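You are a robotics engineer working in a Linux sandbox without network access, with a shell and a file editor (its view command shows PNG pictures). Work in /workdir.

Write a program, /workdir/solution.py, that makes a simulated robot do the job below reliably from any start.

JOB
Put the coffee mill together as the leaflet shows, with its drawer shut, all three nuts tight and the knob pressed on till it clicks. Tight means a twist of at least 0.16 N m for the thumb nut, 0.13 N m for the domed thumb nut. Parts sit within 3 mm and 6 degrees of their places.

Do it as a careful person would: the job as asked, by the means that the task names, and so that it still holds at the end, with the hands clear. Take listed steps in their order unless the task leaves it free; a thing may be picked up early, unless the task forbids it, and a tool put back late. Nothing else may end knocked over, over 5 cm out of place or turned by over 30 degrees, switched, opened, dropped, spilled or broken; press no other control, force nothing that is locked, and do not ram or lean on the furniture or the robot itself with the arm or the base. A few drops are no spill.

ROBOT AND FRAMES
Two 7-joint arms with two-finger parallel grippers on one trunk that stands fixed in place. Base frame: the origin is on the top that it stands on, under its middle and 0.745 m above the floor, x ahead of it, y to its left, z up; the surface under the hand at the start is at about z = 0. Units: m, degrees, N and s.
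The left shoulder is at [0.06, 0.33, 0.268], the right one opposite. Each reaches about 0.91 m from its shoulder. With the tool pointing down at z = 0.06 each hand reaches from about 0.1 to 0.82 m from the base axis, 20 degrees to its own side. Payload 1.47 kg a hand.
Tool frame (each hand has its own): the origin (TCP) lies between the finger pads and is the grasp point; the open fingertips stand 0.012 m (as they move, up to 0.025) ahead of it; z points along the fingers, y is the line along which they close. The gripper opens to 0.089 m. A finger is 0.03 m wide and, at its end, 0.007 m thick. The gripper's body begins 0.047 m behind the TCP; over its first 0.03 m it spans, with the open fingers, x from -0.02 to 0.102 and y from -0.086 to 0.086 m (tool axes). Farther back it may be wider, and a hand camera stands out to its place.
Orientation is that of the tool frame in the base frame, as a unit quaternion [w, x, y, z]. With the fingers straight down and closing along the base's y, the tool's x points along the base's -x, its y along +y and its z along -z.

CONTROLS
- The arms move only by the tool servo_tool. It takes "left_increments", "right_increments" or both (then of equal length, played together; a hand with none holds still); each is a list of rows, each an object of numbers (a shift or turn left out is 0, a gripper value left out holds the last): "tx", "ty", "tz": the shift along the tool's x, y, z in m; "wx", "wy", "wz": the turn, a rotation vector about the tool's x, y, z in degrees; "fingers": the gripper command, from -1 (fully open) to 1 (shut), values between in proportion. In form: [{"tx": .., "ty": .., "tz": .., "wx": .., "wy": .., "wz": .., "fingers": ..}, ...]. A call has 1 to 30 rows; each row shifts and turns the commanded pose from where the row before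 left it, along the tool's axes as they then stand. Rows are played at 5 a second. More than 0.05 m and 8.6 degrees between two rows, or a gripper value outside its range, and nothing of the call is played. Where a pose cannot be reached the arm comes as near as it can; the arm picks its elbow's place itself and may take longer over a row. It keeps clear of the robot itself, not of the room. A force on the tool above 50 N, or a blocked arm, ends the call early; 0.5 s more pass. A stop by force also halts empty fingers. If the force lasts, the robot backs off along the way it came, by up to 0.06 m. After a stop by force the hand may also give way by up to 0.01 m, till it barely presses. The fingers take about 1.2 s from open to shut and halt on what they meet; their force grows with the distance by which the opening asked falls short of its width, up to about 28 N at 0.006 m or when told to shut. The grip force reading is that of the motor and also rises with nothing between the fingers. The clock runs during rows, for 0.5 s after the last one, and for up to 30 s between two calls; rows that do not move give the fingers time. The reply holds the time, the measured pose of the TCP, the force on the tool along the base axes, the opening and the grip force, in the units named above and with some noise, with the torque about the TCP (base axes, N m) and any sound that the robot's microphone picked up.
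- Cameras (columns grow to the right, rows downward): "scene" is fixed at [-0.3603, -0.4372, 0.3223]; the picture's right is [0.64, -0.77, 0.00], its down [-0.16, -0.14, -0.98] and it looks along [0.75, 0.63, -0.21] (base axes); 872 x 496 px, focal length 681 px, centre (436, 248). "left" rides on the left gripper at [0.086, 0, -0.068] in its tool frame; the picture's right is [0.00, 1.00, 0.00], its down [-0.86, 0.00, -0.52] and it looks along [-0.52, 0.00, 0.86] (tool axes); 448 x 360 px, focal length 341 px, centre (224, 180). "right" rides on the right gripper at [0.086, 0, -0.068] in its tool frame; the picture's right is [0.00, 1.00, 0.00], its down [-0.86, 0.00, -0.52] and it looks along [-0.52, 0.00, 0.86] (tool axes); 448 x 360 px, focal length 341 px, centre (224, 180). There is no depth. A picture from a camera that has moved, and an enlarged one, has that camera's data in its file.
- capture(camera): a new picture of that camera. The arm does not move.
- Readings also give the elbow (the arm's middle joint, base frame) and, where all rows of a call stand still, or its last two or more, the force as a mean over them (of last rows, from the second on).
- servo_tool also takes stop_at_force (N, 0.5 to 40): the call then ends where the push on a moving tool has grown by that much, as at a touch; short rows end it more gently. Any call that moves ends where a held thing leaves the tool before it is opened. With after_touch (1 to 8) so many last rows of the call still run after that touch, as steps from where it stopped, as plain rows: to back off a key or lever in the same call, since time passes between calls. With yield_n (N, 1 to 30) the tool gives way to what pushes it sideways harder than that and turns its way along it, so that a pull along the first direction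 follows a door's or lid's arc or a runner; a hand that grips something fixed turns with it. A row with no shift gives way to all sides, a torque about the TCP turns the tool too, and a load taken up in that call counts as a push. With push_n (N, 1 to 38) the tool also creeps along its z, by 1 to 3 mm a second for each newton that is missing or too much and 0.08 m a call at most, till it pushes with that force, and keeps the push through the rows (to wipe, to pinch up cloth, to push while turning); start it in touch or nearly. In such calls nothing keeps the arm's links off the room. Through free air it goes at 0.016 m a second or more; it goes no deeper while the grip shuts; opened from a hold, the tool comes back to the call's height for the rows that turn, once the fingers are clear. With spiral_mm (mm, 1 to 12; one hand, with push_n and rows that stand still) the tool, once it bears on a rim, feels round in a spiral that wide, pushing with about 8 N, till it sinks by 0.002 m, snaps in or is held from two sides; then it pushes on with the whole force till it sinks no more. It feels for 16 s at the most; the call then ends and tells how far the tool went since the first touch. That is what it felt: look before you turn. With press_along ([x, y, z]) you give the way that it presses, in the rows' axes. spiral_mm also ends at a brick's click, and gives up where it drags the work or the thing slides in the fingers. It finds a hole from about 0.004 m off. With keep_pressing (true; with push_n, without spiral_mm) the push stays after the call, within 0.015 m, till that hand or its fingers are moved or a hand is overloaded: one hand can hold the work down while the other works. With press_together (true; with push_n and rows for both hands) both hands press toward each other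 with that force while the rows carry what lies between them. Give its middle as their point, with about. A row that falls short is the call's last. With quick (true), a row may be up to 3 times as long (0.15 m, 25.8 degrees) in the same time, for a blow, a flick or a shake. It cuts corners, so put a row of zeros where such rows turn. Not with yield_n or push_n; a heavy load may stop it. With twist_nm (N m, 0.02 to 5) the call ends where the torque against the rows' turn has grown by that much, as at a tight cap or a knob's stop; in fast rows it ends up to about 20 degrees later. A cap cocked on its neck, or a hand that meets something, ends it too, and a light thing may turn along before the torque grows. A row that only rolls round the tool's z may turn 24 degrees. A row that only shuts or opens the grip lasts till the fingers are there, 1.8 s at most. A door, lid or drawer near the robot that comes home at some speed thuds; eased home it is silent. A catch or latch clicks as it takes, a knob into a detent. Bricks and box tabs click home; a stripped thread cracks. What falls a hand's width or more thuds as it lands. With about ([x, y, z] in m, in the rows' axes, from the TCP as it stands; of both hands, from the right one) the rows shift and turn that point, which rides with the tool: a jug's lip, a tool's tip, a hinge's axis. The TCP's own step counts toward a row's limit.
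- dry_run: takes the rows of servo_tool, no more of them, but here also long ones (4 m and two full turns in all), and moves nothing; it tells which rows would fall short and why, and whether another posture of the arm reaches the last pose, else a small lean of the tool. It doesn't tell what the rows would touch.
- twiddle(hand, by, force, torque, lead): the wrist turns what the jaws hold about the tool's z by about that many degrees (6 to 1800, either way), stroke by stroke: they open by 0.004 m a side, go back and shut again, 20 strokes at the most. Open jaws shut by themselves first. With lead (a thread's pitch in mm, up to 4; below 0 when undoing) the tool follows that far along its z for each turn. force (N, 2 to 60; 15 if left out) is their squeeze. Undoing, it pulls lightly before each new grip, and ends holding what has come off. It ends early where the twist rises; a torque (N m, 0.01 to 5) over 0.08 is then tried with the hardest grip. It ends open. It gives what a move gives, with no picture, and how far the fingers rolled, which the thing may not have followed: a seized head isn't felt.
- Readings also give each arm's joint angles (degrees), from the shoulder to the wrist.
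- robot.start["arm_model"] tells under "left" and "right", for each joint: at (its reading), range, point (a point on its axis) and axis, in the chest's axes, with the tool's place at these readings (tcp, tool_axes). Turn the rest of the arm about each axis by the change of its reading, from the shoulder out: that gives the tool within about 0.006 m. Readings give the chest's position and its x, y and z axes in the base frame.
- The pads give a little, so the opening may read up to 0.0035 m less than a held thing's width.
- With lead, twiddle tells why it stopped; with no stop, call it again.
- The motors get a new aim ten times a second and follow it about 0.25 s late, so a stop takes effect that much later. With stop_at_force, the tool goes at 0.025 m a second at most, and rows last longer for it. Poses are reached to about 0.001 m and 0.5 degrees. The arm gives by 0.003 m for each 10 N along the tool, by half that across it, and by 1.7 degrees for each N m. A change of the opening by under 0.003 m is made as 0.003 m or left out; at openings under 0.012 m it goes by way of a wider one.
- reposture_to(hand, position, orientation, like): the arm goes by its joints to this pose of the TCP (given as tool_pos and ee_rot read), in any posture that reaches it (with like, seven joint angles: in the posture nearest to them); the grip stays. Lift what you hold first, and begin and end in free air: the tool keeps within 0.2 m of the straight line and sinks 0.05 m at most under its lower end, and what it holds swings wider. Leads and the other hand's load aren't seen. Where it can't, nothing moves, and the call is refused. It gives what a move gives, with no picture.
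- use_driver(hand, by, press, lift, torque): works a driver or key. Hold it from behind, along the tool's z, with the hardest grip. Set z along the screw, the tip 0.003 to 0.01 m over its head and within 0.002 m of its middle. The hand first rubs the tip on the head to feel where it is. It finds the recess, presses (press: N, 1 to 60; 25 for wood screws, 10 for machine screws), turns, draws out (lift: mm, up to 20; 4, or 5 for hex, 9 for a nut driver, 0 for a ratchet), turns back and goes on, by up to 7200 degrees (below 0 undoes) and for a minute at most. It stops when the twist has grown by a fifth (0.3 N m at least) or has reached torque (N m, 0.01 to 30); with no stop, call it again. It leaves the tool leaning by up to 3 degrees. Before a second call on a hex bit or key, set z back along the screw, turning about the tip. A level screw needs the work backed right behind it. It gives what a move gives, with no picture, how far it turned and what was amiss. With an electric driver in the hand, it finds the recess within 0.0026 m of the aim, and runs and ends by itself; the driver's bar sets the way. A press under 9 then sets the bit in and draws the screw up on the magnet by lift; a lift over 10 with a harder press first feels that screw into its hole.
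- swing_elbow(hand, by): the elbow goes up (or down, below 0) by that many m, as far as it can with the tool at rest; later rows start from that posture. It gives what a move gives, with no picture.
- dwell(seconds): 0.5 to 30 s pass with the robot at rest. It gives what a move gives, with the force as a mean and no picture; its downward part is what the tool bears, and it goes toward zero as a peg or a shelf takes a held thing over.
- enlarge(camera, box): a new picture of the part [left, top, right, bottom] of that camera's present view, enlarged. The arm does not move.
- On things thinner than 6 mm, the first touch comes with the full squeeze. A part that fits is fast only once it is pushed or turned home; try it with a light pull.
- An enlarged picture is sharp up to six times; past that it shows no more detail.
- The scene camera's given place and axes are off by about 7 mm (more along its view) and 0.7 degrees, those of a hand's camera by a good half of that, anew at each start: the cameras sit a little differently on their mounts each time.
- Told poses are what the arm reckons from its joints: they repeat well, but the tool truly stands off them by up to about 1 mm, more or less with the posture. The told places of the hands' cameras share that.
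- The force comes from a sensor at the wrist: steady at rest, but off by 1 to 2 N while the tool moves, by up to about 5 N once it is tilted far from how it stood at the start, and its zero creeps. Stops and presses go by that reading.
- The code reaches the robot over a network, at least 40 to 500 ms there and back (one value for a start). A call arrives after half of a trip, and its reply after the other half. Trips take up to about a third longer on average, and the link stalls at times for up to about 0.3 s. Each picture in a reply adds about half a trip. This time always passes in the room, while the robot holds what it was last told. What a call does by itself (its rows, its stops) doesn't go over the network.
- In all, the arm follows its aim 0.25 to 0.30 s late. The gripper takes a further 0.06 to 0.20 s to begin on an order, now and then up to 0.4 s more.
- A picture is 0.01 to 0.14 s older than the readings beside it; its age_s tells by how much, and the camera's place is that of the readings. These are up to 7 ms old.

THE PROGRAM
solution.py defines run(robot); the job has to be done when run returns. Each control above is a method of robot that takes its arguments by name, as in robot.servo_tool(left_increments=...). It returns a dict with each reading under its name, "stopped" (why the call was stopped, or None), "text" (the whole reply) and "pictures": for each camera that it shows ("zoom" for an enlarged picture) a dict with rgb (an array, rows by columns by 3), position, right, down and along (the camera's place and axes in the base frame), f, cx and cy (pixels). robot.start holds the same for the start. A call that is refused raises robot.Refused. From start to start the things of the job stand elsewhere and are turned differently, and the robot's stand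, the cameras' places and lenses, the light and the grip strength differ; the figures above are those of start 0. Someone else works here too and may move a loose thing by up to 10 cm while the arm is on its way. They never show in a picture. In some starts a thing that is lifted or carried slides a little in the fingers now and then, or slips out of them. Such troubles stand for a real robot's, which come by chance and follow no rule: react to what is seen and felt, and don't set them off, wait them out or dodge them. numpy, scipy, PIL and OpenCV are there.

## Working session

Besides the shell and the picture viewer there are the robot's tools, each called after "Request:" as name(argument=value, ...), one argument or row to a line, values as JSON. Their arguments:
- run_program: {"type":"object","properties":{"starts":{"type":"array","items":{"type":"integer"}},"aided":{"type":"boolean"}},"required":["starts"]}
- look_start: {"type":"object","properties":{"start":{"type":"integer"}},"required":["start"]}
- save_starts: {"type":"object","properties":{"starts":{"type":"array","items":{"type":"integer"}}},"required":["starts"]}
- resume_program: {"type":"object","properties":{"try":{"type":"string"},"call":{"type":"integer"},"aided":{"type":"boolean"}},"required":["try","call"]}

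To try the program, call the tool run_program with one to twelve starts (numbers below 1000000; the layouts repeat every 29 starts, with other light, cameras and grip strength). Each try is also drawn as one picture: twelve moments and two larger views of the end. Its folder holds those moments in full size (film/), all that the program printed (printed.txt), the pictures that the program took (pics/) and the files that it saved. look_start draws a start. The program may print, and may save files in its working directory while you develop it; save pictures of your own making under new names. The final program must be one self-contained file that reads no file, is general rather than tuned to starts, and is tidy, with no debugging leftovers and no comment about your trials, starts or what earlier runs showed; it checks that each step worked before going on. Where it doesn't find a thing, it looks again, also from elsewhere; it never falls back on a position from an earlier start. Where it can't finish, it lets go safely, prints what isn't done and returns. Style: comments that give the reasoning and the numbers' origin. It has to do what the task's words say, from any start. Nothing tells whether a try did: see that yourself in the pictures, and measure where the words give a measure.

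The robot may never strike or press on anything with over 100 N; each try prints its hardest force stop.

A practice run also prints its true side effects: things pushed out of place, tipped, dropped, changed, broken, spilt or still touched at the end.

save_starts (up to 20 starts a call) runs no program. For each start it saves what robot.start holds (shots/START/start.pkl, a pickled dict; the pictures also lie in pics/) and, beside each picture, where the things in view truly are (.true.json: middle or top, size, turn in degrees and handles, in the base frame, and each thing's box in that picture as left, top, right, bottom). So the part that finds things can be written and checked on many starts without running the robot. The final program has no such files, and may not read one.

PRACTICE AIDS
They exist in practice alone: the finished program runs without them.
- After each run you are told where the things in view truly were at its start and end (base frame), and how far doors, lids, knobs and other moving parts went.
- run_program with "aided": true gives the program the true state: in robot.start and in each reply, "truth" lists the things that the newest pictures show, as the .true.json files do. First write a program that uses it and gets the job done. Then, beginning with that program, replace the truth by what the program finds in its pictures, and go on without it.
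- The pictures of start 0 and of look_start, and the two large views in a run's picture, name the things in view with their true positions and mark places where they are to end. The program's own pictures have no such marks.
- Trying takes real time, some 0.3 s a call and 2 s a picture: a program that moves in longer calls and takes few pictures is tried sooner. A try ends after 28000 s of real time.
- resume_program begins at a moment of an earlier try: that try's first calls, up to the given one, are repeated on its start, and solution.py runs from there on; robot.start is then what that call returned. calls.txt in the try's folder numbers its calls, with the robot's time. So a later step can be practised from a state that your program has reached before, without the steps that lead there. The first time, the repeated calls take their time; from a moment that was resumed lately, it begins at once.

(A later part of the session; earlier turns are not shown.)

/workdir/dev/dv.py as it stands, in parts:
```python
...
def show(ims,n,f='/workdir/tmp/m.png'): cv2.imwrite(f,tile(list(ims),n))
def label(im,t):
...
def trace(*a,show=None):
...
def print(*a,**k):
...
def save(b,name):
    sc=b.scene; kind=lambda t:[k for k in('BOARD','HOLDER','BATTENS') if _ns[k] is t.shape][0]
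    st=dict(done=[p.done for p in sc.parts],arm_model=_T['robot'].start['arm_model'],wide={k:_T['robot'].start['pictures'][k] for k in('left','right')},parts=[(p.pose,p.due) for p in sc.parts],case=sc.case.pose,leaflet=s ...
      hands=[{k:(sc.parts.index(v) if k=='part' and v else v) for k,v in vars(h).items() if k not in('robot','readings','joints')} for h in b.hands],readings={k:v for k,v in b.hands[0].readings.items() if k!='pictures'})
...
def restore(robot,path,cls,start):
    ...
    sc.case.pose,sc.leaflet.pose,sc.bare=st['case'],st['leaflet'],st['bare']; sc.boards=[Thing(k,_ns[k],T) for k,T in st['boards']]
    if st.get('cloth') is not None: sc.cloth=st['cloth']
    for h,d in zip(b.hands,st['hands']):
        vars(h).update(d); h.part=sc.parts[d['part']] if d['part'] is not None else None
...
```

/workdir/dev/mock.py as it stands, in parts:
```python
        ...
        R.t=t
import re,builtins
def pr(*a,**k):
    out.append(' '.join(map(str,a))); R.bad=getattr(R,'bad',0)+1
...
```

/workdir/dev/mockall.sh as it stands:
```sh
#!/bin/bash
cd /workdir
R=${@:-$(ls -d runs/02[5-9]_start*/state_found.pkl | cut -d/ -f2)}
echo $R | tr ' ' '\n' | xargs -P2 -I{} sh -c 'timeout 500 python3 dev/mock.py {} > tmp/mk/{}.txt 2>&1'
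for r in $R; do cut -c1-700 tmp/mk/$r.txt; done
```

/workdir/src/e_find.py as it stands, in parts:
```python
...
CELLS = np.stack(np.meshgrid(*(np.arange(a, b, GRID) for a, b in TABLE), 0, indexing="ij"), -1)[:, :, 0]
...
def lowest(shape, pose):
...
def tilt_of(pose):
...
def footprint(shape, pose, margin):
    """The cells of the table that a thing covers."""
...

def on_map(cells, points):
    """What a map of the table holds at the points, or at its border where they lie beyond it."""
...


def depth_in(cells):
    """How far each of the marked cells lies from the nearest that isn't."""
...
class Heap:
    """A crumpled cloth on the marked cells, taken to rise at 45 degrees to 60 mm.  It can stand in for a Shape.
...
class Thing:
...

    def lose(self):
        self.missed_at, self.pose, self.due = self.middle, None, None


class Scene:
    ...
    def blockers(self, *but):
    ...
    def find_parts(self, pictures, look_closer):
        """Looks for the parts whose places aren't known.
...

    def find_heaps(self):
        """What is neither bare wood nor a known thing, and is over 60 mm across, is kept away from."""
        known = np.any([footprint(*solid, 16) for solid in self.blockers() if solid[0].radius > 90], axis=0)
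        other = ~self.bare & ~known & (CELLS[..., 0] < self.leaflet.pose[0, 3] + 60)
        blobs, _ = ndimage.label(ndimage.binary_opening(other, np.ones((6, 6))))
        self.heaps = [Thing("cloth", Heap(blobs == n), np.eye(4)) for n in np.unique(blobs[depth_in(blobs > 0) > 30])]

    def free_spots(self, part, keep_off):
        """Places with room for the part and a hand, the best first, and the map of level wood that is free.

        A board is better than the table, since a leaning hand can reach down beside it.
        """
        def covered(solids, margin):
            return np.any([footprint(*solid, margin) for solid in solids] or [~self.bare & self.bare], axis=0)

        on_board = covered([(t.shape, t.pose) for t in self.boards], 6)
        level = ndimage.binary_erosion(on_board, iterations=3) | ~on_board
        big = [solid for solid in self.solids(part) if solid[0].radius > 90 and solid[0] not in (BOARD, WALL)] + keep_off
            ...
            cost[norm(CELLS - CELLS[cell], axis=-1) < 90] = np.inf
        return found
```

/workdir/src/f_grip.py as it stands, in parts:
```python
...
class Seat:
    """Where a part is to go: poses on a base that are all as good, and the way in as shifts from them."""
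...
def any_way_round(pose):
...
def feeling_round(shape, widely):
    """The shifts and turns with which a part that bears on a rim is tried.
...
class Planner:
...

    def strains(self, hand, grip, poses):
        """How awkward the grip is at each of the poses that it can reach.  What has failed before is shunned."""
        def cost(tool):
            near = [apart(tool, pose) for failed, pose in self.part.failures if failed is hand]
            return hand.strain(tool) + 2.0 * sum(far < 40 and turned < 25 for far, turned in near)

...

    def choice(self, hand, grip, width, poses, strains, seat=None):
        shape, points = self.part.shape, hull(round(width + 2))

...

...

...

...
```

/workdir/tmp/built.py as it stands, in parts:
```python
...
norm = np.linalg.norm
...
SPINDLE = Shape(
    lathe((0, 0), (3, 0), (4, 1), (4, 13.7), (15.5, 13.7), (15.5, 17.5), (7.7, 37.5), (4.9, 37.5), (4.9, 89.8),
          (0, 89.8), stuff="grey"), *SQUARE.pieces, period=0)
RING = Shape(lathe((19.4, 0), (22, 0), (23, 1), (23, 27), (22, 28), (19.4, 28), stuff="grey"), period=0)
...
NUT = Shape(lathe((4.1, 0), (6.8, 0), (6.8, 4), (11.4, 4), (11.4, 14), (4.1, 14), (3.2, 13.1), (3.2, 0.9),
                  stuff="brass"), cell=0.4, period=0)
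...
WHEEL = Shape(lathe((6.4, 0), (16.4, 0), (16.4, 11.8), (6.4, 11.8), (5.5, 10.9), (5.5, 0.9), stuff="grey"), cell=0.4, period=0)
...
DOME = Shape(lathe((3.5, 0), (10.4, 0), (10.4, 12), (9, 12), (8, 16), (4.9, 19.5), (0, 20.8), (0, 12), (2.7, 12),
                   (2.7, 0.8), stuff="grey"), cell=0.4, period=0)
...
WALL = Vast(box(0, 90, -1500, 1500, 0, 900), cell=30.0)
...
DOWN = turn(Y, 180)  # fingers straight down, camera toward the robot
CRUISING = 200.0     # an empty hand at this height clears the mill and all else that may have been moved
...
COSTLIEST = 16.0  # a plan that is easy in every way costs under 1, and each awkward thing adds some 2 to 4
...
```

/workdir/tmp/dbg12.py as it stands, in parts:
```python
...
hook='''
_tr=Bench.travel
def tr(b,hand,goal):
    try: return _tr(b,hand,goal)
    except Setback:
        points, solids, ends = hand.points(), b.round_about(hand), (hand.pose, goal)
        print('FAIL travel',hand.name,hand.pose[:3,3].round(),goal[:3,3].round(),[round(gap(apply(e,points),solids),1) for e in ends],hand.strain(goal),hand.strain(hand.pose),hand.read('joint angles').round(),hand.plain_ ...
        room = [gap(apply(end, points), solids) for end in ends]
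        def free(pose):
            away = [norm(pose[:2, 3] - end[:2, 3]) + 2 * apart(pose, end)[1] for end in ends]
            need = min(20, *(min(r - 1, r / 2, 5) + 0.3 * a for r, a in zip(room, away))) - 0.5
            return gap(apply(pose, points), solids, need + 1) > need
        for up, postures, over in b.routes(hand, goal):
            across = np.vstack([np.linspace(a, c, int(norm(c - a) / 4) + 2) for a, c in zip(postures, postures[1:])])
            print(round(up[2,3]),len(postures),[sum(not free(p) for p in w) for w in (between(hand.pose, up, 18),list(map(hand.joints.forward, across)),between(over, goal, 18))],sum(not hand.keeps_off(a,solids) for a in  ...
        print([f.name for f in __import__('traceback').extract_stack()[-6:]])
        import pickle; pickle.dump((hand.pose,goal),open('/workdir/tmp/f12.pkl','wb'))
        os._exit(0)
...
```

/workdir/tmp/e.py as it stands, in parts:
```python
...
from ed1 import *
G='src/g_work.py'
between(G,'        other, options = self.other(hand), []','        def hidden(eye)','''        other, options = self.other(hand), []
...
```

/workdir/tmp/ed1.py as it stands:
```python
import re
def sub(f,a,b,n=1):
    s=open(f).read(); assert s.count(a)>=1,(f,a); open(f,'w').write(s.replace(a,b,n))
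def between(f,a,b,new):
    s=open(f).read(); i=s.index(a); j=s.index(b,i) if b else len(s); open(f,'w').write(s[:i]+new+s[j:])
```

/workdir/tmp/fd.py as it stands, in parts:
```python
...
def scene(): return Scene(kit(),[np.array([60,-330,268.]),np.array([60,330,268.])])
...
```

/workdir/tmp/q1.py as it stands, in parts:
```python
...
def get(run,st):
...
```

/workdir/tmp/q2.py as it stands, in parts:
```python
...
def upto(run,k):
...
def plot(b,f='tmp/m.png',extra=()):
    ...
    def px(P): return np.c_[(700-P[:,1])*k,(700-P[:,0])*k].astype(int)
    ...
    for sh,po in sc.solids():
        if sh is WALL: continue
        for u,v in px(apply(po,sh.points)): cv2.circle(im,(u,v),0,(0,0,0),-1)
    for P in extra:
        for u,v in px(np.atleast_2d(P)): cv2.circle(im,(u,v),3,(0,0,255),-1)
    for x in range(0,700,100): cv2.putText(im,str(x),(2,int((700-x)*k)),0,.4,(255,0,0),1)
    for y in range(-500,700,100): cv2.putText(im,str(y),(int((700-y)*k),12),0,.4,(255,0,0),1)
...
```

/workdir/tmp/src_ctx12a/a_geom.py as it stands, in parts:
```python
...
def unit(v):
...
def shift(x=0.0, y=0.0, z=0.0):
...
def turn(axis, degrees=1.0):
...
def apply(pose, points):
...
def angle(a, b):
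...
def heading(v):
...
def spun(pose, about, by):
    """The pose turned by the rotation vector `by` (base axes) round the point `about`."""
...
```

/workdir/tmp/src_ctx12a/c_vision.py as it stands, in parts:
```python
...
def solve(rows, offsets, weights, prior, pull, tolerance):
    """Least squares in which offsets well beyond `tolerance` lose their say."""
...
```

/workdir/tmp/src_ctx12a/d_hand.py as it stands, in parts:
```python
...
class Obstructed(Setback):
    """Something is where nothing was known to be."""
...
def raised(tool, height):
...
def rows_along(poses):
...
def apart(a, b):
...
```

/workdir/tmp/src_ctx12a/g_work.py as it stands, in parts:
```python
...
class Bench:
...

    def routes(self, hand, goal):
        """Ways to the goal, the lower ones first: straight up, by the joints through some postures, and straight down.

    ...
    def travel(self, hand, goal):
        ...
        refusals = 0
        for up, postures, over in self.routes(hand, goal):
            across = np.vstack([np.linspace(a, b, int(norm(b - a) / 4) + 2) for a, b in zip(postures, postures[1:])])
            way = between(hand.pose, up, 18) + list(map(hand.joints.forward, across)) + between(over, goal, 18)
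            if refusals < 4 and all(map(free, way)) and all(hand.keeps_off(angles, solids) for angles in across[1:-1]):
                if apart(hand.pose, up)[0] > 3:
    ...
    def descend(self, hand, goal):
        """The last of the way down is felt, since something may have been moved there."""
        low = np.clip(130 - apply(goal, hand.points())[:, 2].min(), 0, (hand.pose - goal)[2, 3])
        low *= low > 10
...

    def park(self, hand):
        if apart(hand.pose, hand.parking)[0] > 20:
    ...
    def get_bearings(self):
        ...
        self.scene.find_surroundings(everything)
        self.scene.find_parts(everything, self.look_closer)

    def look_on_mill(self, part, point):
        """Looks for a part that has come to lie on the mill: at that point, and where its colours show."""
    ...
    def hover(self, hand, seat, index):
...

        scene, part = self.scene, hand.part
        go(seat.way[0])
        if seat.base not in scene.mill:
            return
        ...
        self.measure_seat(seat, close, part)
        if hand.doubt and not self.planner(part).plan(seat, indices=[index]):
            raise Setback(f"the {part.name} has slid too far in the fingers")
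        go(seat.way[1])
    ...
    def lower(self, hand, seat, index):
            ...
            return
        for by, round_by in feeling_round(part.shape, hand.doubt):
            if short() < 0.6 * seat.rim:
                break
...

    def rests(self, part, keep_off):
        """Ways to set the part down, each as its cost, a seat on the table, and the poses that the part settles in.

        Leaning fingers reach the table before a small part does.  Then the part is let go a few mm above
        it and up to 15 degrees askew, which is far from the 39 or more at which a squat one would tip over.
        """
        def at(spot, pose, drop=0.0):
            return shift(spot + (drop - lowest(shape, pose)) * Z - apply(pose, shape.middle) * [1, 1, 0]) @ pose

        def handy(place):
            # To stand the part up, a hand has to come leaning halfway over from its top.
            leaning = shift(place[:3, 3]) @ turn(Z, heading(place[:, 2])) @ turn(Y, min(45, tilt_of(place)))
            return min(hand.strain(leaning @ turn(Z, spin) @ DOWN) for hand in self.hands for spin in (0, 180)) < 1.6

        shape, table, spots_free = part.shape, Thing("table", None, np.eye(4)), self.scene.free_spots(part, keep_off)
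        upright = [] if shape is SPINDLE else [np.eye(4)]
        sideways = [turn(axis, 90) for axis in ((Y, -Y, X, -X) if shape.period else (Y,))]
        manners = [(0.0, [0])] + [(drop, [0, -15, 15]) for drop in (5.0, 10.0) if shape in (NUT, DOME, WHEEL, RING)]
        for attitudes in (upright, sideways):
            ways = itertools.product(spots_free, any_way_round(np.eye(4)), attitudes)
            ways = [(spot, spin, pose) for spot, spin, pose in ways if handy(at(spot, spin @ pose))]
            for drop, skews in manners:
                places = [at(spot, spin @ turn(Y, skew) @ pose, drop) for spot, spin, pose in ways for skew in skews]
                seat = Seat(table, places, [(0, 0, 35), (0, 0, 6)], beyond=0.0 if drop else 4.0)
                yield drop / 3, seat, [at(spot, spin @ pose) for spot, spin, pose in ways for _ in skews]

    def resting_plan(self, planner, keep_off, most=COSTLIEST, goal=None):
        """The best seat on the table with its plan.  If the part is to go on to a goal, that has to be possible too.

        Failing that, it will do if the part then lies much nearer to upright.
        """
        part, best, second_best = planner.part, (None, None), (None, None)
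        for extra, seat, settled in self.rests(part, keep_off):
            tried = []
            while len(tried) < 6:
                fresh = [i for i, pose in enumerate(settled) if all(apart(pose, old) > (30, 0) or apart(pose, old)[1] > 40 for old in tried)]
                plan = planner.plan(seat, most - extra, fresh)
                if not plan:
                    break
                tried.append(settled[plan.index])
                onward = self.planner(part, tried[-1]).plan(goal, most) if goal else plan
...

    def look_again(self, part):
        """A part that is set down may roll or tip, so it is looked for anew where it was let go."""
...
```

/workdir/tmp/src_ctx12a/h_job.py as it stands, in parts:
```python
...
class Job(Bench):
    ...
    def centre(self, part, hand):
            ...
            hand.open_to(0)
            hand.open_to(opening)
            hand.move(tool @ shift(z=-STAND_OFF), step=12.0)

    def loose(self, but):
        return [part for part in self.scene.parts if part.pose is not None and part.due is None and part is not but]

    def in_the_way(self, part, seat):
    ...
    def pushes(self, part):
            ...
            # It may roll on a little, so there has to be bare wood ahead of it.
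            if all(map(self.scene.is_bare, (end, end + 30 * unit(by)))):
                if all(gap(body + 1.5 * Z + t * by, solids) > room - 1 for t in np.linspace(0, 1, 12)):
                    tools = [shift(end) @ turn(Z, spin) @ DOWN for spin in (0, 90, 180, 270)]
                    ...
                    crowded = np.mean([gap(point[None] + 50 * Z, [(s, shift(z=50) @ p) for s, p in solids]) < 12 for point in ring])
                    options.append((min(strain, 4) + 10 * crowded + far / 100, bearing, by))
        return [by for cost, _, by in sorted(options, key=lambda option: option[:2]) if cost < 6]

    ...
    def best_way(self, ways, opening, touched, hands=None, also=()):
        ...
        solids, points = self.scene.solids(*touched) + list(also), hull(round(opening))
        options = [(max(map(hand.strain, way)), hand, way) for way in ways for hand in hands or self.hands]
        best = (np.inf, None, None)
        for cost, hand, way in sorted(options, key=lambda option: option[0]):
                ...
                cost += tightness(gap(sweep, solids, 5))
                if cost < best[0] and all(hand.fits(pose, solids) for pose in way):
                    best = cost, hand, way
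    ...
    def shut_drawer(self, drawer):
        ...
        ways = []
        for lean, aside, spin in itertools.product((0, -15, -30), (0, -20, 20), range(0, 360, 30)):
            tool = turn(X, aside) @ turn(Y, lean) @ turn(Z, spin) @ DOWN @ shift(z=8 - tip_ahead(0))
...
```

```bash
cd /workdir && python3 - <<'E'
import sys; sys.path.insert(0,'tmp')
from ed1 import *
f='src/e_find.py'
s=open(f).read(); assert s.endswith("        return found\n"); open(f,'w').write(s[:-1]+", free\n")
f='src/g_work.py'
sub(f,'''        self.scene.find_parts(everything, self.look_closer)
''','''        self.scene.find_parts(everything, self.look_closer)
        self.scene.find_heaps()
''')
sub(f,'''        scene, part = self.scene, hand.part
        go(seat.way[0])
''','''        scene, part, planned = self.scene, hand.part, hand.hold
        go(seat.way[0])
''')
sub(f,'''        if hand.doubt and not self.planner(part).plan(seat, indices=[index]):
''','''        far, turned = apart(*(hold @ shift(part.shape.middle) for hold in (hand.hold, planned)))
        if (far > 2.5 or turned > 4) and not self.planner(part).plan(seat, indices=[index]):
''')
sub(f,'''        for by, round_by in feeling_round(part.shape, hand.doubt):
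''','''        if not part.shape.period and 0.6 * seat.rim < short() < seat.rim - 1.2:
            # It is caught in a chamfer.  Twisting turns the friction aside, so that the slope can guide it in.
            twists = 2.5 * np.cumsum([0] + [1] * 4 + [-1] * 8 + [1] * 4)
            way = [shift(z=-0.25 * i) @ spun(hand.pose, part.middle, by * Z) for i, by in enumerate(twists)]
            hand.servo(rows_along(way) + [{}, {}], stop_at_force=8.0)
            trace("twisted", (hand.pose - tool(np.eye(4)))[:3, 3], hand.read("wrist_force"))
        for by, round_by in feeling_round(part.shape, hand.doubt):
''')
between(f,'    def rests(self, part, keep_off):','    def look_again(','''    def rests(self, part, keep_off):
        """Ways to set the part down, each as its cost, a seat on the table, and the poses that the part settles in.

        Leaning fingers reach the table before a small part does.  Then it is let go 15 degrees askew, short
        of the 21 at which a nut on its rim tips over, or else from a little above, where it may bounce.
        """
        def at(spot, pose, drop=0.0):
            return shift(spot + (drop - lowest(shape, pose)) * Z - apply(pose, shape.middle) * [1, 1, 0]) @ pose

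        def suits(place):
            if not on_map(free, apply(place, shape.skin[:200])).all():
                return False
            # To stand the part up, a hand has to come leaning halfway over from its top.
            leaning = shift(place[:3, 3]) @ turn(Z, heading(place[:, 2])) @ turn(Y, 45)
            strains = (hand.strain(leaning @ turn(Z, spin) @ DOWN) for hand in self.hands for spin in (0, 180))
            return abs(tilt_of(place) - 90) > 45 or min(strains) < 1.6

        shape, table, tilt = part.shape, Thing("table", None, np.eye(4)), tilt_of(part.pose)
        spots_free, free = self.scene.free_spots(part, keep_off)
        choices = [(spots_free, [np.eye(4)] * (shape is not SPINDLE), 0.0),
                   (spots_free, [turn(axis, 90) for axis in ((Y, -Y, X, -X) if shape.period else (Y,))], 5.0 * (tilt < 45))]
        if tilt > 135:
            # What is upside down is best turned over from a board.
            elsewhere = [spot for spot in spots_free if norm((spot - part.middle)[:2]) > 50]
            choices.append(([spot for spot in elsewhere if spot[2] > 0] or elsewhere, [turn(Y, 180)], 0.0))
        manners = [(0.0, 0.0, [0])] + [(1.0, 0.0, [-15, 15]), (2.5, 6.0, [0])] * (shape in (NUT, DOME, WHEEL, RING))
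        for where, attitudes, loss in choices:
            ways = itertools.product(where, any_way_round(np.eye(4)), attitudes)
            ways = [(spot, spin, pose) for spot, spin, pose in ways if suits(at(spot, spin @ pose))]
            for risk, drop, skews in manners:
                places = [at(spot, spin @ turn(Y, skew) @ pose, drop) for spot, spin, pose in ways for skew in skews]
                seat = Seat(table, places, [(0, 0, 35), (0, 0, 6)], beyond=0.0 if drop else 4.0)
                yield loss + risk, seat, [at(spot, spin @ pose) for spot, spin, pose in ways for _ in skews]

    def resting_plan(self, planner, keep_off, most=COSTLIEST, goal=None):
        """The best seat on the table with its plan.  If the part is to go on to a goal, that has to be possible too.

        Failing that, it will do if the part then lies much nearer to upright, or is easier to turn over.
        """
        part, best, second_best = planner.part, (None, None), (None, None)
        for extra, seat, settled in self.rests(part, keep_off):
            fresh = list(range(len(settled)))
            for _ in range(16 if part.shape.period else 6):
                plan = planner.plan(seat, most - extra, fresh)
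                if not plan:
                    break
                pose = settled[plan.index]
                fresh = [i for i in fresh if np.any(np.greater(apart(settled[i], pose), (45, 35)))]
                onward = self.planner(part, pose).plan(goal, most) if goal else plan
                if onward:
                    best, most = (seat, plan), max(plan.cost + extra, onward.cost) - 0.7
                elif not second_best[0] and not tilt_of(part.pose) - 40 < tilt_of(pose) < 135:
                    second_best = seat, plan
                if most < 4:
                    return best
        return best if best[0] or most < COSTLIEST else second_best

''')
f='src/h_job.py'
sub(f,'''            if all(map(self.scene.is_bare, (end, end + 30 * unit(by)))):
''','''            if on_map(self.scene.bare, np.array([end, end + 30 * unit(by)])).all():
''')
sub(f,'''                    options.append((min(strain, 4) + 10 * crowded + far / 100, bearing, by))
''','''                    cloth = max((on_map(heap.shape.inside, end) for heap in self.scene.heaps), default=-np.inf)
                    cost = min(strain, 4) + 10 * crowded + far / 100 + max(0, cloth + part.shape.radius + 45) / 10
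                    options.append((cost, bearing, by))
''')
sub('dev/dv.py',"    if st.get('cloth') is not None: sc.cloth=st['cloth']\n","    sc.find_heaps()\n")
sub('dev/dv.py',"cloth=getattr(sc,'cloth',None),","")
sub('tmp/q2.py',"        if sh is WALL: continue\n","        if sh is WALL: continue\n        if isinstance(sh,Heap):\n            for u,v in px(sh.skin): cv2.circle(im,(u,v),1,(0,160,255),-1)\n            continue\n")
E
python3 dev/lint.py
cat > tmp/d5.py <<'E'
import sys; sys.path.insert(0,'tmp')
from q2 import *
ims=[]
for run,k in (('032_start41',0),('032_start60',5),('032_start56',5),('025_start1',0),('028_start18',0),('028_start26',0)):
    b=upto(run,k); p=b.scene.parts[k]
    ims.append(label(cv2.resize(plot(b,None,b.scene.free_spots(p,b.keep_off())[0]),None,fx=.6,fy=.6,interpolation=cv2.INTER_AREA),run))
show(ims,2)
E
python3 tmp/d5.py
```

```text
2624 lines
```

View /workdir/tmp/m.png

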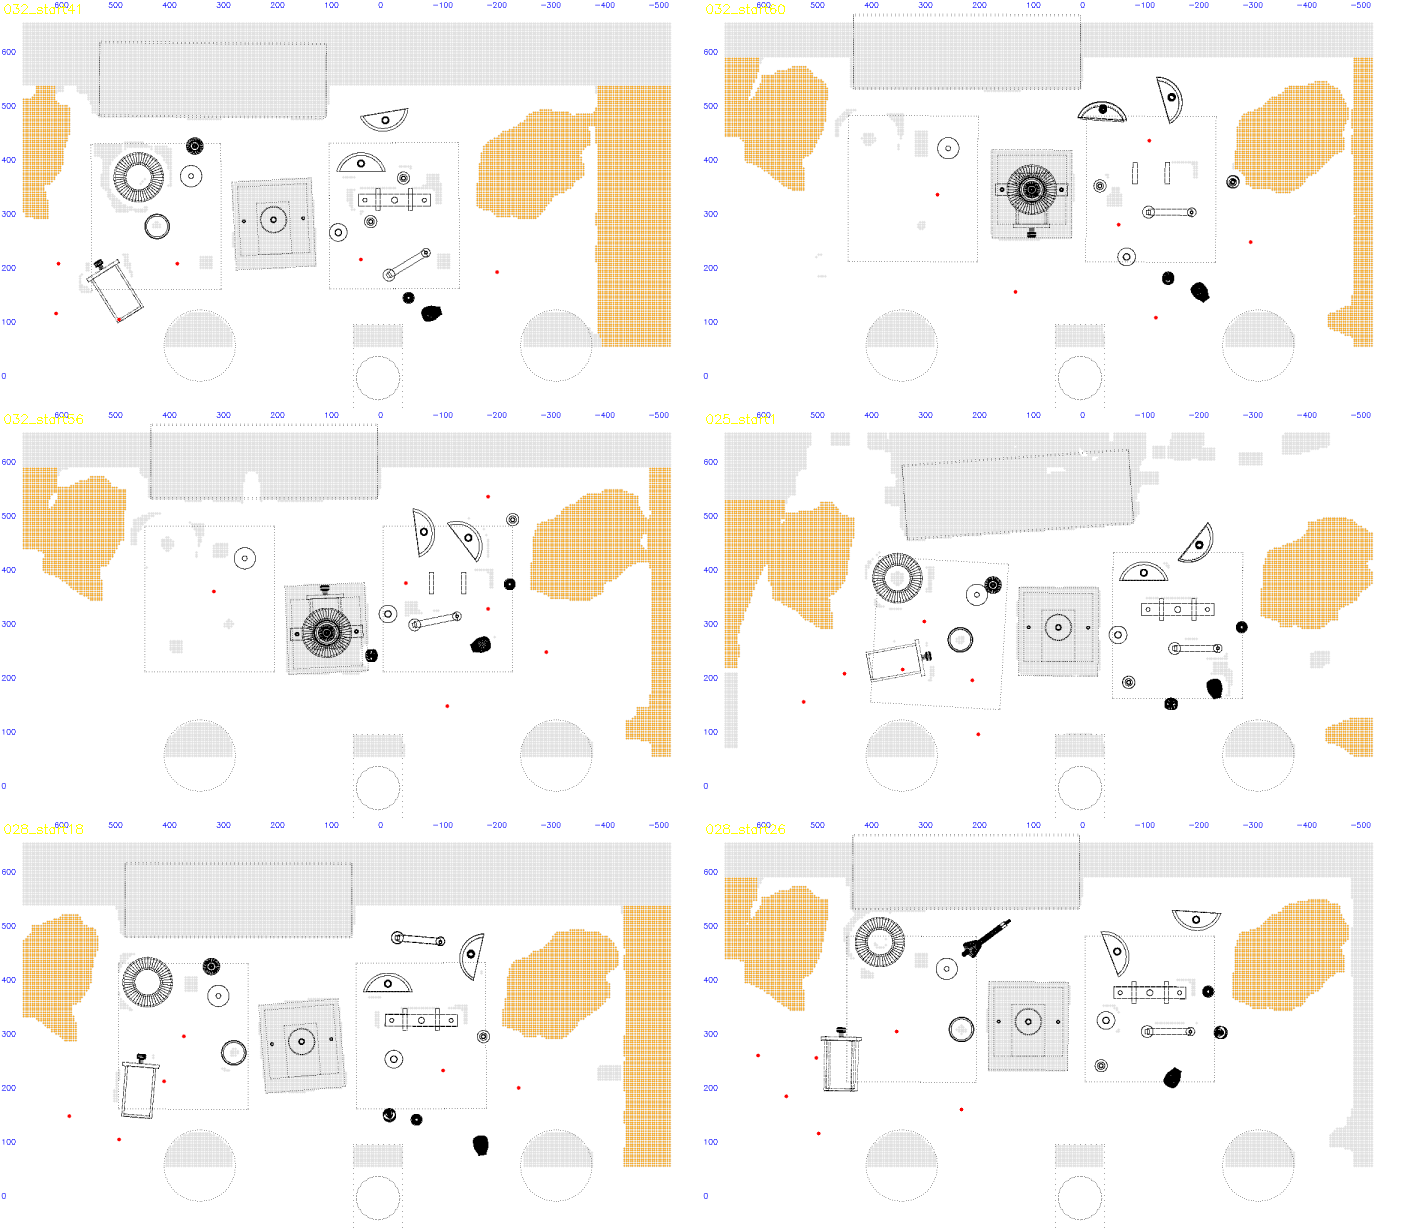

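```bash
cd /workdir && python3 - <<'E'
import sys; sys.path.insert(0,'tmp')
from ed1 import *
f='src/e_find.py'
between(f,'    def find_heaps(self):','    def free_spots(','''    def find_heaps(self):
        """What is neither bare wood nor a known thing, and is over 60 mm across, is kept away from."""
        big = covered([solid for solid in self.blockers() if solid[0].radius > 90], 16)
        other = ~self.bare & ~big & (CELLS[..., 0] < self.leaflet.pose[0, 3] + 60)
        blobs, _ = ndimage.label(ndimage.binary_opening(other, np.ones((6, 6))))
        labels = np.unique(blobs[depth_in(blobs > 0) > 30])
        self.heaps = [Thing("cloth", Heap(blobs == label), np.eye(4)) for label in labels]
        # A part that is seen aslant smears its colour over the wood round it.
        self.bare |= other & ~np.isin(blobs, labels) & covered([s for s in self.blockers() if s[0].radius <= 90], 35)

''')
between(f,'        def covered(solids, margin):','        on_board = covered(','')
sub(f,'''def on_map(cells, points):''','''def covered(solids, margin):
    return np.any([np.zeros(CELLS.shape[:2], bool)] + [footprint(*solid, margin) for solid in solids], axis=0)


def on_map(cells, points):''')
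E
python3 dev/lint.py; FH=400 dev/mockall.sh 032_start41 032_start60 025_start1 028_start15 028_start18 028_start21
```

```text
2628 lines
032_start41
   [49s] setting down [158. 583.   0.] 0.0 None | plan drawer left 0.4 tilt 14 grip [28.  0. 30.] | to seat drawer 5.8 tilt 30 | plan drawer left 5.8 tilt 30 grip [28.  0. 46.]
   [4s] to seat domed nut 2.7 tilt 0 | plan domed nut right 2.7 tilt 0 | holding 2.0 right 18.5
   [6s] setting down [219.   3.  24.] 90.0 7.2 | plan knob left 0.9 tilt 15 | to seat knob 3.2 tilt 60 | plan knob right 3.2 tilt 30
   -> done calls 546 cpu 102 {'room': (90, 'right', 'start'), 'arms': (199, 'right', 'thumb nut')}
032_start60
   [5s] to seat drawer 1.6 tilt 30 | plan drawer left 1.6 tilt 30 grip [32.  0. 33.]
   [102s] setting down [ 437. -209.   25.] 105.0 None | plan thumb nut right 10.3 tilt 51 | to seat thumb nut 3.7 tilt 30 | plan thumb nut right 3.7 tilt 60
   [56s] setting down [ 273. -113.   23.] 105.0 None | plan domed nut right 3.6 tilt 15 | to seat domed nut 4.8 tilt 30 | plan domed nut right 4.8 tilt 60 | holding 2.1 right 18.5
   -> done calls 545 cpu 206 {'room': (90, 'right', 'start'), 'arms': (203, 'left', 'domed nut')}
025_start1
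   STUCK drawer setting down [194. 503.   0.] 0.0 None | plan drawer left 2.0 tilt 30 grip [30.  0. 36.] | to seat drawer 1.3 tilt 15 | plan drawer left 1.3 tilt 15 grip [34. -0. 32.] | Trying again, as the left hand has no free way. | Trying again, as the left hand has no free way. | Trying again, as the left hand has no free way. | Trying again, as the left hand has no free way.
028_start15
   [15s] setting down [153. 544.   0.] 0.0 6.3 | plan drawer left 1.3 tilt 30 grip [50. -0. 33.] | to seat drawer 0.3 tilt 0 | plan drawer left 0.3 tilt 0 grip [30. -0. 31.]
   [24s] setting down [383. 323.  20.] 90.0 None | plan domed nut left 1.4 tilt 0 | to seat domed nut 4.5 tilt 30 | plan domed nut right 4.5 tilt 60 | holding 2.2 right 18.5
   -> done calls 555 cpu 84 {'room': (76, 'right', 'domed nut'), 'arms': (191, 'left', 'crank')}
028_start18
   [29s] setting down [194. 555.   0.] 0.0 7.3 | plan drawer left 0.7 tilt 13 grip [24.  0. 32.] | to seat drawer 1.0 tilt 15 | plan drawer left 1.0 tilt 15 grip [23.  0. 37.]
   [3s] to seat domed nut 2.2 tilt 0 | plan domed nut right 2.2 tilt 0 | holding 2.2 right 18.5
   -> done calls 527 cpu 78 {'room': (90, 'right', 'start'), 'arms': (203, 'left', 'crank')}
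028_start21
   [12s] setting down [ 198. -193.   10.] 0.0 6.6 | plan drawer left 1.6 tilt 30 grip [48. -0. 30.] | to seat drawer 0.0 tilt 0 | plan drawer left 0.0 tilt 0 grip [30. -0. 31.]
   [4s] to seat domed nut 2.6 tilt 0 | plan domed nut right 2.6 tilt 0 | holding 2.0 right 18.5
   STUCK knob setting down [ 223. -105.   24.] 90.0 None | plan knob right 1.7 tilt 30 | to seat knob 3.9 tilt 75 | plan knob right 3.9 tilt 15 | Trying again, as the right hand has no free way. | to seat knob 3.5 tilt 75 | Trying again, as the right hand has no free way. | to seat knob 4.2 tilt 75 | Trying again, as the right hand has no free way. | setting down [388. -64.  10.] 0.0 5.5 | Trying again, as the right hand has no free way.
```

```bash
cd /workdir && python3 - <<'E'
import sys; sys.path.insert(0,'tmp')
from ed1 import *
sub('dev/mock.py',"import re,builtins\n","""_tr=Bench.travel
def travel(b,hand,goal):
    try: return _tr(b,hand,goal)
    except Setback:
        if os.environ.get('WHY'):
            pts,sol=hand.points(),b.round_about(hand); nm=lambda s:[k for k,v in vars(dv).items() if v is s][:1] or 'heap'
            def worst(T): return min((round(float(gap(apply(T,pts)+500*Z,[(s,shift(z=500)@p)])),1),str(nm(s))) for s,p in sol),round(apply(T,pts)[:,2].min(),1)
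            print('NOWAY',hand.name,hand.part and hand.part.name,hand.pose[:3,3],round(angle(hand.pose[:3,2],-Z)),worst(hand.pose),'->',goal[:3,3],round(angle(goal[:3,2],-Z)),worst(goal),hand.read('joint angles'),[f.name for f in __import__('traceback').extract_stack()[-5:-1]])
            for up,post,over in b.routes(hand,goal):
                ac=np.vstack([np.linspace(a,c,int(norm(c-a)/4)+2) for a,c in zip(post,post[1:])])
                print('   ',round(up[2,3]),len(post),'up',min(map(worst,between(hand.pose,up,18))),'across',min(worst(hand.joints.forward(q)) for q in ac),'down',min(map(worst,between(over,goal,18))),all(hand.keeps_off(q,sol) for q in ac[1:-1]))
            os._exit(0)
        raise
Bench.travel=travel
import re,builtins
""")
E
WHY=1 FH=400 dev/mockall.sh 025_start1 028_start21 | cut -c1-330
```

```text
025_start1
NOWAY left None [120.75  46.32 158.56] 20 ((20.0, "['ARM_BASE']"), np.float64(131.4)) -> [120.7   46.31  48.63] 20 ((3.3, "['FOOT']"), np.float64(21.5)) [ 75.48 -49.4   -0.07 174.31   8.48  35.99  99.13] ['assemble', 'fit_part', 'shut_drawer', 'begin']
    159 2 up ((20.0, "['ARM_BASE']"), np.float64(131.4)) across ((-22.9, "['FOOT']"), np.float64(64.3)) down ((3.3, "['FOOT']"), np.float64(21.5)) True
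    159 2 up ((20.0, "['ARM_BASE']"), np.float64(131.4)) across ((20.0, "['ARM_BASE']"), np.float64(131.4)) down ((3.3, "['FOOT']"), np.float64(21.5)) True
    209 2 up ((20.0, "['ARM_BASE']"), np.float64(131.4)) across ((20.0, "['ARM_BASE']"), np.float64(181.3)) down ((3.3, "['FOOT']"), np.float64(21.5)) True
    269 2 up ((20.0, "['ARM_BASE']"), np.float64(131.4)) across ((20.0, "['ARM_BASE']"), np.float64(240.6)) down ((3.3, "['FOOT']"), np.float64(21.5)) True
    339 2 up ((20.0, "['ARM_BASE']"), np.float64(131.4)) across ((20.0, "['ARM_BASE']"), np.float64(311.2)) down ((3.3, "['FOOT']"), np.float64(21.5)) True
    159 4 up ((20.0, "['ARM_BASE']"), np.float64(131.4)) across ((-23.9, "['FOOT']"), np.float64(55.3)) down ((3.3, "['FOOT']"), np.float64(21.5)) True
    159 4 up ((20.0, "['ARM_BASE']"), np.float64(131.4)) across ((20.0, "['ARM_BASE']"), np.float64(131.4)) down ((3.3, "['FOOT']"), np.float64(21.5)) True
    209 4 up ((20.0, "['ARM_BASE']"), np.float64(131.4)) across ((20.0, "['ARM_BASE']"), np.float64(181.3)) down ((3.3, "['FOOT']"), np.float64(21.5)) True
    269 4 up ((20.0, "['ARM_BASE']"), np.float64(131.4)) across ((20.0, "['ARM_BASE']"), np.float64(240.6)) down ((3.3, "['FOOT']"), np.float64(21.5)) True
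    339 4 up ((20.0, "['ARM_BASE']"), np.float64(131.4)) across ((20.0, "['ARM_BASE']"), np.float64(307.0)) down ((3.3, "['FOOT']"), np.float64(21.5)) True
028_start21
   [13s] setting down [ 198. -193.   10.] 0.0 6.6 | plan drawer left 1.6 tilt 30 grip [48. -0. 30.] | to seat drawer 0.0 tilt 0 | plan drawer left 0.0 tilt 0 grip [30. -0. 31.]
   [4s] to seat domed nut 2.6 tilt 0 | plan domed nut right 2.6 tilt 0 | holding 2.0 right 18.5
NOWAY right knob [241.92 -86.08  61.23] 15 ((10.9, "['CRANK']"), np.float64(30.1)) -> [302.08  -6.74 241.95] 75 ((20.0, "['ARM_BASE']"), np.float64(207.6)) [ 52.18  -2.16   0.01 148.89   2.49  48.18   5.29] ['bring', 'carry', 'hover', 'go']
    61 2 up ((10.9, "['CRANK']"), np.float64(30.1)) across ((-4.7, "['CRANK']"), np.float64(71.2)) down ((20.0, "['ARM_BASE']"), np.float64(207.6)) True
    91 2 up ((3.9, "['CRANK']"), np.float64(60.1)) across ((-5.1, "['CRANK']"), np.float64(70.3)) down ((20.0, "['ARM_BASE']"), np.float64(207.6)) True
    126 2 up ((3.9, "['CRANK']"), np.float64(62.6)) across ((-1.6, "['CRANK']"), np.float64(97.5)) down ((20.0, "['ARM_BASE']"), np.float64(207.6)) True
    171 2 up ((3.9, "['CRANK']"), np.float64(61.5)) across ((20.0, "['ARM_BASE']"), np.float64(131.9)) down ((20.0, "['ARM_BASE']"), np.float64(207.6)) True
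    221 2 up ((3.9, "['CRANK']"), np.float64(47.9)) across ((20.0, "['ARM_BASE']"), np.float64(170.6)) down ((20.0, "['ARM_BASE']"), np.float64(207.6)) True
    281 2 up ((3.9, "['CRANK']"), np.float64(47.0)) across ((20.0, "['ARM_BASE']"), np.float64(222.1)) down ((20.0, "['ARM_BASE']"), np.float64(207.6)) True
    351 2 up ((3.9, "['CRANK']"), np.float64(47.2)) across ((20.0, "['ARM_BASE']"), np.float64(291.1)) down ((20.0, "['ARM_BASE']"), np.float64(207.6)) True
    61 4 up ((10.9, "['CRANK']"), np.float64(30.1)) across ((-5.1, "['CRANK']"), np.float64(125.1)) down ((20.0, "['ARM_BASE']"), np.float64(207.6)) True
    91 4 up ((3.9, "['CRANK']"), np.float64(60.1)) across ((-1.9, "['CRANK']"), np.float64(153.9)) down ((20.0, "['ARM_BASE']"), np.float64(207.6)) True
    126 4 up ((3.9, "['CRANK']"), np.float64(62.6)) across ((6.1, "['CRANK']"), np.float64(95.0)) down ((20.0, "['ARM_BASE']"), np.float64(207.6)) True
    171 4 up ((3.9, "['CRANK']"), np.float64(61.5)) across ((20.0, "['ARM_BASE']"), np.float64(140.0)) down ((20.0, "['ARM_BASE']"), np.float64(207.6)) True
    221 4 up ((3.9, "['CRANK']"), np.float64(47.9)) across ((20.0, "['ARM_BASE']"), np.float64(190.0)) down ((20.0, "['ARM_BASE']"), np.float64(207.6)) True
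    281 4 up ((3.9, "['CRANK']"), np.float64(47.0)) across ((20.0, "['ARM_BASE']"), np.float64(242.7)) down ((20.0, "['ARM_BASE']"), np.float64(207.6)) True
    351 4 up ((3.9, "['CRANK']"), np.float64(47.2)) across ((20.0, "['ARM_BASE']"), np.float64(277.8)) down ((20.0, "['ARM_BASE']"), np.float64(207.6)) True
```

```bash
cd /workdir && python3 - <<'E'
import sys; sys.path.insert(0,'tmp')
from ed1 import *
f='src/g_work.py'
between(f,'    def routes(self, hand, goal):','    def travel(','''    def routes(self, hand, goal, free):
        """Ways to the goal, the lower ones first: straight up, by the joints through some postures, and straight down.

        Long straight moves would wind the spare joint up little by little, till the arm sticks.
        """
        def above(end, top):
            # Where something overhangs, the way up or down goes aslant.
            slants = 0.4 * max(0.0, top - end[2, 3]) * np.array([0 * X, X, -X, Y, -Y])
            poses = (shift(slant) @ raised(end, top) for slant in slants)
            return next((pose for pose in poses if all(map(free, between(end, pose, 18)))), None)

        start = hand.pose
        lowest_top = min(start[2, 3], goal[2, 3])
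        if norm(start[:2, 3] - goal[:2, 3]) > 130:
            # On a long way a load is kept low, in case it falls, but above the cloths.
            lowest_top = max(lowest_top, 120) if hand.part else CRUISING
        for unwind, top in itertools.product((False, True), lowest_top + np.array([0, 30, 65, 110, 160, 220, 290])):
            up, over = above(start, top), above(goal, top)
            if up is None or over is None:
                continue
            first, last = hand.joints.solve(up, hand.read("joint angles")), hand.plain_posture(over)
            if first is not None and last is not None:
                # With the upper arm upright, the first and third joints can undo each other.
                upright = [[first[0] + k * first[2], 0, (1 - k) * first[2], 100, 0, 80, first[6]] for k in (0, 1)]
                yield up, np.array([first, *upright * unwind, last])

''')
sub(f,'''        for up, postures, over in self.routes(hand, goal):
''','''        for up, postures in self.routes(hand, goal, free):
''')
sub(f,'''            way = between(hand.pose, up, 18) + list(map(hand.joints.forward, across)) + between(over, goal, 18)
''','''            way = map(hand.joints.forward, across)
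''')
between(f,'        low = np.clip(130 - apply(goal','    def park(','''        start, back = hand.pose, (hand.pose - goal)[:3, 3]
        low = np.clip(130 - apply(goal, hand.points())[:, 2].min(), 0, back[2])
        low *= low > 10
        if back[2] > low + 3:
            hand.move(shift(back * low / back[2]) @ goal, 25.0 if hand.part else 40.0)
        if low and hand.feel(goal, 8.0, 5.0):
            hand.move(raised(start, CRUISING), 25.0)
            raise Obstructed(goal[:3, 3])

''')
f='src/e_find.py'
sub(f,'''    def lose(self):
''','''    def awkwardness(self, hand, tool):
        """The strain of that pose, and more if the like has failed with this thing before."""
        near = [apart(tool, pose) for failed, pose in self.failures if failed is hand]
        return hand.strain(tool) + 2.0 * sum(far < 40 and turned < 25 for far, turned in near)

    def lose(self):
''')
f='src/f_grip.py'
between(f,'    def strains(self, hand, grip, poses):','    def choice(','''    def strains(self, hand, grip, poses):
        """How awkward the grip is at each of the poses that it can reach."""
        return {i: strain for i, pose in poses.items() if (strain := self.part.awkwardness(hand, pose @ grip)) < np.inf}

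''')
f='src/h_job.py'
sub(f,'''        options = [(max(map(hand.strain, way)), hand, way) for way in ways for hand in hands or self.hands]
''','''        options = [(max(touched[0].awkwardness(hand, way[0]), *map(hand.strain, way)), hand, way)
                   for way in ways for hand in hands or self.hands]
''')
sub(f,'''        hand.open_to(opening)
        self.travel(hand, way[0])
        return hand, way
''','''        hand.open_to(opening)
        touched[0].failures.append((hand, way[0]))
        self.travel(hand, way[0])
        touched[0].failures.pop()
        return hand, way
''')
sub('dev/mock.py',"for up,post,over in b.routes(hand,goal):\n","for up,post in b.routes(hand,goal,lambda p:True):\n                over=hand.joints.forward(post[-1])\n")
E
python3 dev/lint.py; FH=400 dev/mockall.sh 025_start1 028_start21 | cut -c1-530
```

```text
2641 lines
025_start1
   STUCK drawer setting down [194. 503.   0.] 0.0 None | plan drawer left 2.0 tilt 30 grip [30.  0. 36.] | to seat drawer 1.3 tilt 15 | plan drawer left 1.3 tilt 15 grip [34. -0. 32.] | Trying again, as the left hand has no free way. | Trying again, as the left hand has no free way. | Trying again, as the left hand has no free way. | Trying again, as the left hand has no free way.
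028_start21
   [12s] setting down [ 198. -193.   10.] 0.0 6.6 | plan drawer left 1.6 tilt 30 grip [48. -0. 30.] | to seat drawer 0.0 tilt 0 | plan drawer left 0.0 tilt 0 grip [30. -0. 31.]
   [4s] to seat domed nut 2.6 tilt 0 | plan domed nut right 2.6 tilt 0 | holding 2.0 right 18.5
   [8s] setting down [ 223. -105.   24.] 90.0 None | plan knob right 1.7 tilt 30 | to seat knob 3.9 tilt 75 | plan knob right 3.9 tilt 15
   -> done calls 555 cpu 67 {'room': (90, 'right', 'start'), 'arms': (193, 'left', 'thumb nut')}
```

```bash
cd /workdir && cat > tmp/d6.py <<'E'
import sys; sys.path.insert(0,'tmp')
from q2 import *
b=upto('025_start1',1); d=b.drawer; d.pose=b.seat_for(d).pose(0)
print(b.hands[1].joints.limits.T)
def begin(ways,opening,touched,hands=None):
    for k in range(5):
        c,h,w=b.best_way(ways,opening,touched,hands); print(round(c,2),h.name,w[0][:3,3],w[0][:3,2],'stretch',round(h.stretch(w[0])),'roll',round(h.roll(w[0])))
        for dz in (0,30,60,110): print('    ',dz,h.plain_posture(shift(z=dz)@w[0]))
        d.failures.append((h,w[0]))
    raise SystemExit
b.begin=begin; b.shut_drawer(d)
E
python3 tmp/d6.py
```

```text
[[-175. -116. -175.   -3. -175.  -95. -175.]
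 [ 175.  118.  175.  181.  175.  178.  175.]]
3.05 left [120.7   46.31  48.63] [-0.   -0.34 -0.94] stretch 209 roll 103
     0 [ 94.62 -15.69  -5.   176.65  52.    -1.48  67.11]
     30 None
     60 None
     110 [ 75.48 -49.4   -0.07 174.31   8.48  35.99  99.13]
3.4 left [121.87  46.31  48.63] [-0.   -0.34 -0.94] stretch 209 roll 132
     0 [ 94.44 -15.6   -5.   176.49  52.67  -1.38  96.27]
     30 None
     60 None
     110 [ 75.22 -49.29  -0.07 174.26   8.63  35.97 128.76]
5.05 left [120.7   46.31  48.63] [-0.   -0.34 -0.94] stretch 209 roll 103
     0 [ 94.62 -15.69  -5.   176.65  52.    -1.48  67.11]
     30 None
     60 None
     110 [ 75.48 -49.4   -0.07 174.31   8.48  35.99  99.13]
5.4 left [121.87  46.31  48.63] [-0.   -0.34 -0.94] stretch 209 roll 132
     0 [ 94.44 -15.6   -5.   176.49  52.67  -1.38  96.27]
     30 None
     60 None
     110 [ 75.22 -49.29  -0.07 174.26   8.63  35.97 128.76]
7.05 left [120.7   46.31  48.63] [-0.   -0.34 -0.94] stretch 209 roll 103
     0 [ 94.62 -15.69  -5.   176.65  52.    -1.48  67.11]
     30 None
     60 None
     110 [ 75.48 -49.4   -0.07 174.31   8.48  35.99  99.13]
```

```bash
cd /workdir && python3 - <<'E'
import sys; sys.path.insert(0,'tmp')
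from ed1 import *
f='src/h_job.py'
sub(f,'''all(hand.fits(pose, solids) for pose in way):''','''all(hand.fits(pose, solids) for pose in (shift(z=45) @ way[0], *way)):''')
sub(f,'''itertools.product((0, -15, -30), (0, -20, 20), range(0, 360, 30))''','''itertools.product((0, -15, -30, 15), (0, -20, 20), range(0, 360, 30))''')
E
python3 tmp/d6.py | grep -v "^    "; (FH=400 dev/mockall.sh 025_start1 025_start0 026_start3 026_start4 026_start5 027_start6 027_start8 027_start9 | cut -c1-430) 
```

```text
[[-175. -116. -175.   -3. -175.  -95. -175.]
 [ 175.  118.  175.  181.  175.  178.  175.]]
0.61 right [124.18  40.75  49.06] [-0.26  0.   -0.97] stretch 392 roll 109
0.78 left [124.18  40.75  49.06] [-0.26  0.   -0.97] stretch 317 roll -114
2.53 right [124.18  40.75  49.06] [-0.26  0.   -0.97] stretch 392 roll 109
2.55 left [124.18  40.75  49.06] [-0.26  0.   -0.97] stretch 317 roll -114
4.53 right [124.18  40.75  49.06] [-0.26  0.   -0.97] stretch 392 roll 109
025_start1
   [11s] setting down [194. 503.   0.] 0.0 None | plan drawer left 2.0 tilt 30 grip [30.  0. 36.] | to seat drawer 1.3 tilt 15 | plan drawer left 1.3 tilt 15 grip [34. -0. 32.]
   [4s] to seat domed nut 2.6 tilt 0 | plan domed nut right 2.6 tilt 0 | holding 2.2 right 18.5
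   -> done calls 534 cpu 63 {'room': (90, 'right', 'start'), 'arms': (196, 'left', 'notched wheel')}
025_start0
   [6s] to seat drawer 2.1 tilt 15 | plan drawer left 2.1 tilt 15 grip [25.  0. 43.]
   [5s] setting down [558.  14.  15.] 90.0 None | plan spindle left 2.3 tilt 15 | to seat spindle 2.9 tilt 45 | plan spindle right 2.9 tilt 45
   [169s] setting down [245.  13.  29.] 105.0 None | plan notched wheel right 5.5 tilt 61 | Trying again, as the right hand has no free way. | setting down [245.  13.  29.] 105.0 None | plan notched wheel right 5.6 tilt 61 | to seat notched wheel 6.7 tilt 75 | plan notched wheel left 6.7 tilt 15
   [3s] to seat domed nut 2.6 tilt 0 | plan domed nut left 2.6 tilt 3 | holding 2.2 right 18.5
   [5s] setting down [249. -51.  24.] 90.0 6.7 | plan knob right 0.7 tilt 15 | to seat knob 3.2 tilt 60 | plan knob right 3.2 tilt 30
   -> done calls 570 cpu 225 {'room': (90, 'right', 'start'), 'arms': (195, 'left', 'crank')}
026_start3
   [1s] to seat drawer 1.1 tilt 15 | plan drawer left 1.1 tilt 15 grip [24.  0. 32.]
   [5s] to seat domed nut 2.2 tilt 0 | plan domed nut right 2.2 tilt 1 | holding 2.1 right 18.5
   -> done calls 506 cpu 59 {'room': (90, 'left', 'start'), 'arms': (203, 'left', 'crank')}
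026_start4
   [11s] setting down [235. 488.   0.] 0.0 None | plan drawer left 0.4 tilt 14 grip [28.  0. 30.] | to seat drawer 1.6 tilt 15 | plan drawer left 1.6 tilt 15 grip [27.  0. 34.]
   [3s] to seat domed nut 2.1 tilt 0 | plan domed nut right 2.1 tilt 0 | holding 2.0 right 18.5
   -> done calls 526 cpu 69 {'room': (90, 'right', 'start'), 'arms': (205, 'left', 'crank')}
026_start5
   [12s] setting down [153. 540.   0.] 0.0 None | plan drawer left 0.7 tilt 15 grip [47. -0. 30.] | to seat drawer 0.9 tilt 0 | plan drawer left 0.9 tilt 0 grip [30.  0. 26.]
   [3s] to seat domed nut 2.7 tilt 0 | plan domed nut left 2.7 tilt 1 | holding 2.1 right 18.5
   -> done calls 527 cpu 65 {'room': (90, 'right', 'start'), 'arms': (177, 'left', 'crank')}
027_start6
   [5s] to seat drawer 1.1 tilt 15 | plan drawer left 1.1 tilt 15 grip [28.  0. 30.]
   [7s] setting down [ 270. -100.   24.] 90.0 None | plan knob right 4.1 tilt 15 | to seat knob 3.4 tilt 60 | plan knob right 3.4 tilt 30
   -> done calls 523 cpu 62 {'room': (90, 'right', 'start'), 'arms': (187, 'right', 'crank')}
027_start8
   [7s] to seat drawer 2.3 tilt 15 | plan drawer left 2.3 tilt 15 grip [25.  0. 43.] | Trying again, as the left hand has no free way.
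   [6s] to seat domed nut 2.1 tilt 0 | plan domed nut left 2.1 tilt 0 | holding 2.1 right 18.5
   [6s] setting down [ 233. -153.   24.] 90.0 None | plan knob right 1.9 tilt 30 | to seat knob 3.9 tilt 75 | plan knob left 3.9 tilt 15
   -> done calls 527 cpu 57 {'room': (90, 'right', 'start'), 'arms': (174, 'left', 'knob')}
027_start9
   [4s] to seat drawer 0.4 tilt 15 | plan drawer left 0.4 tilt 15 grip [28.  0. 30.]
   [3s] to seat domed nut 2.1 tilt 0 | plan domed nut right 2.1 tilt 0 | holding 2.1 right 18.5
   [6s] setting down [ 293. -141.   24.] 90.0 None | plan knob left 1.7 tilt 30 | to seat knob 3.3 tilt 60 | plan knob right 3.3 tilt 30
   -> done calls 537 cpu 63 {'room': (90, 'left', 'start'), 'arms': (184, 'left', 'bridge bar')}
```

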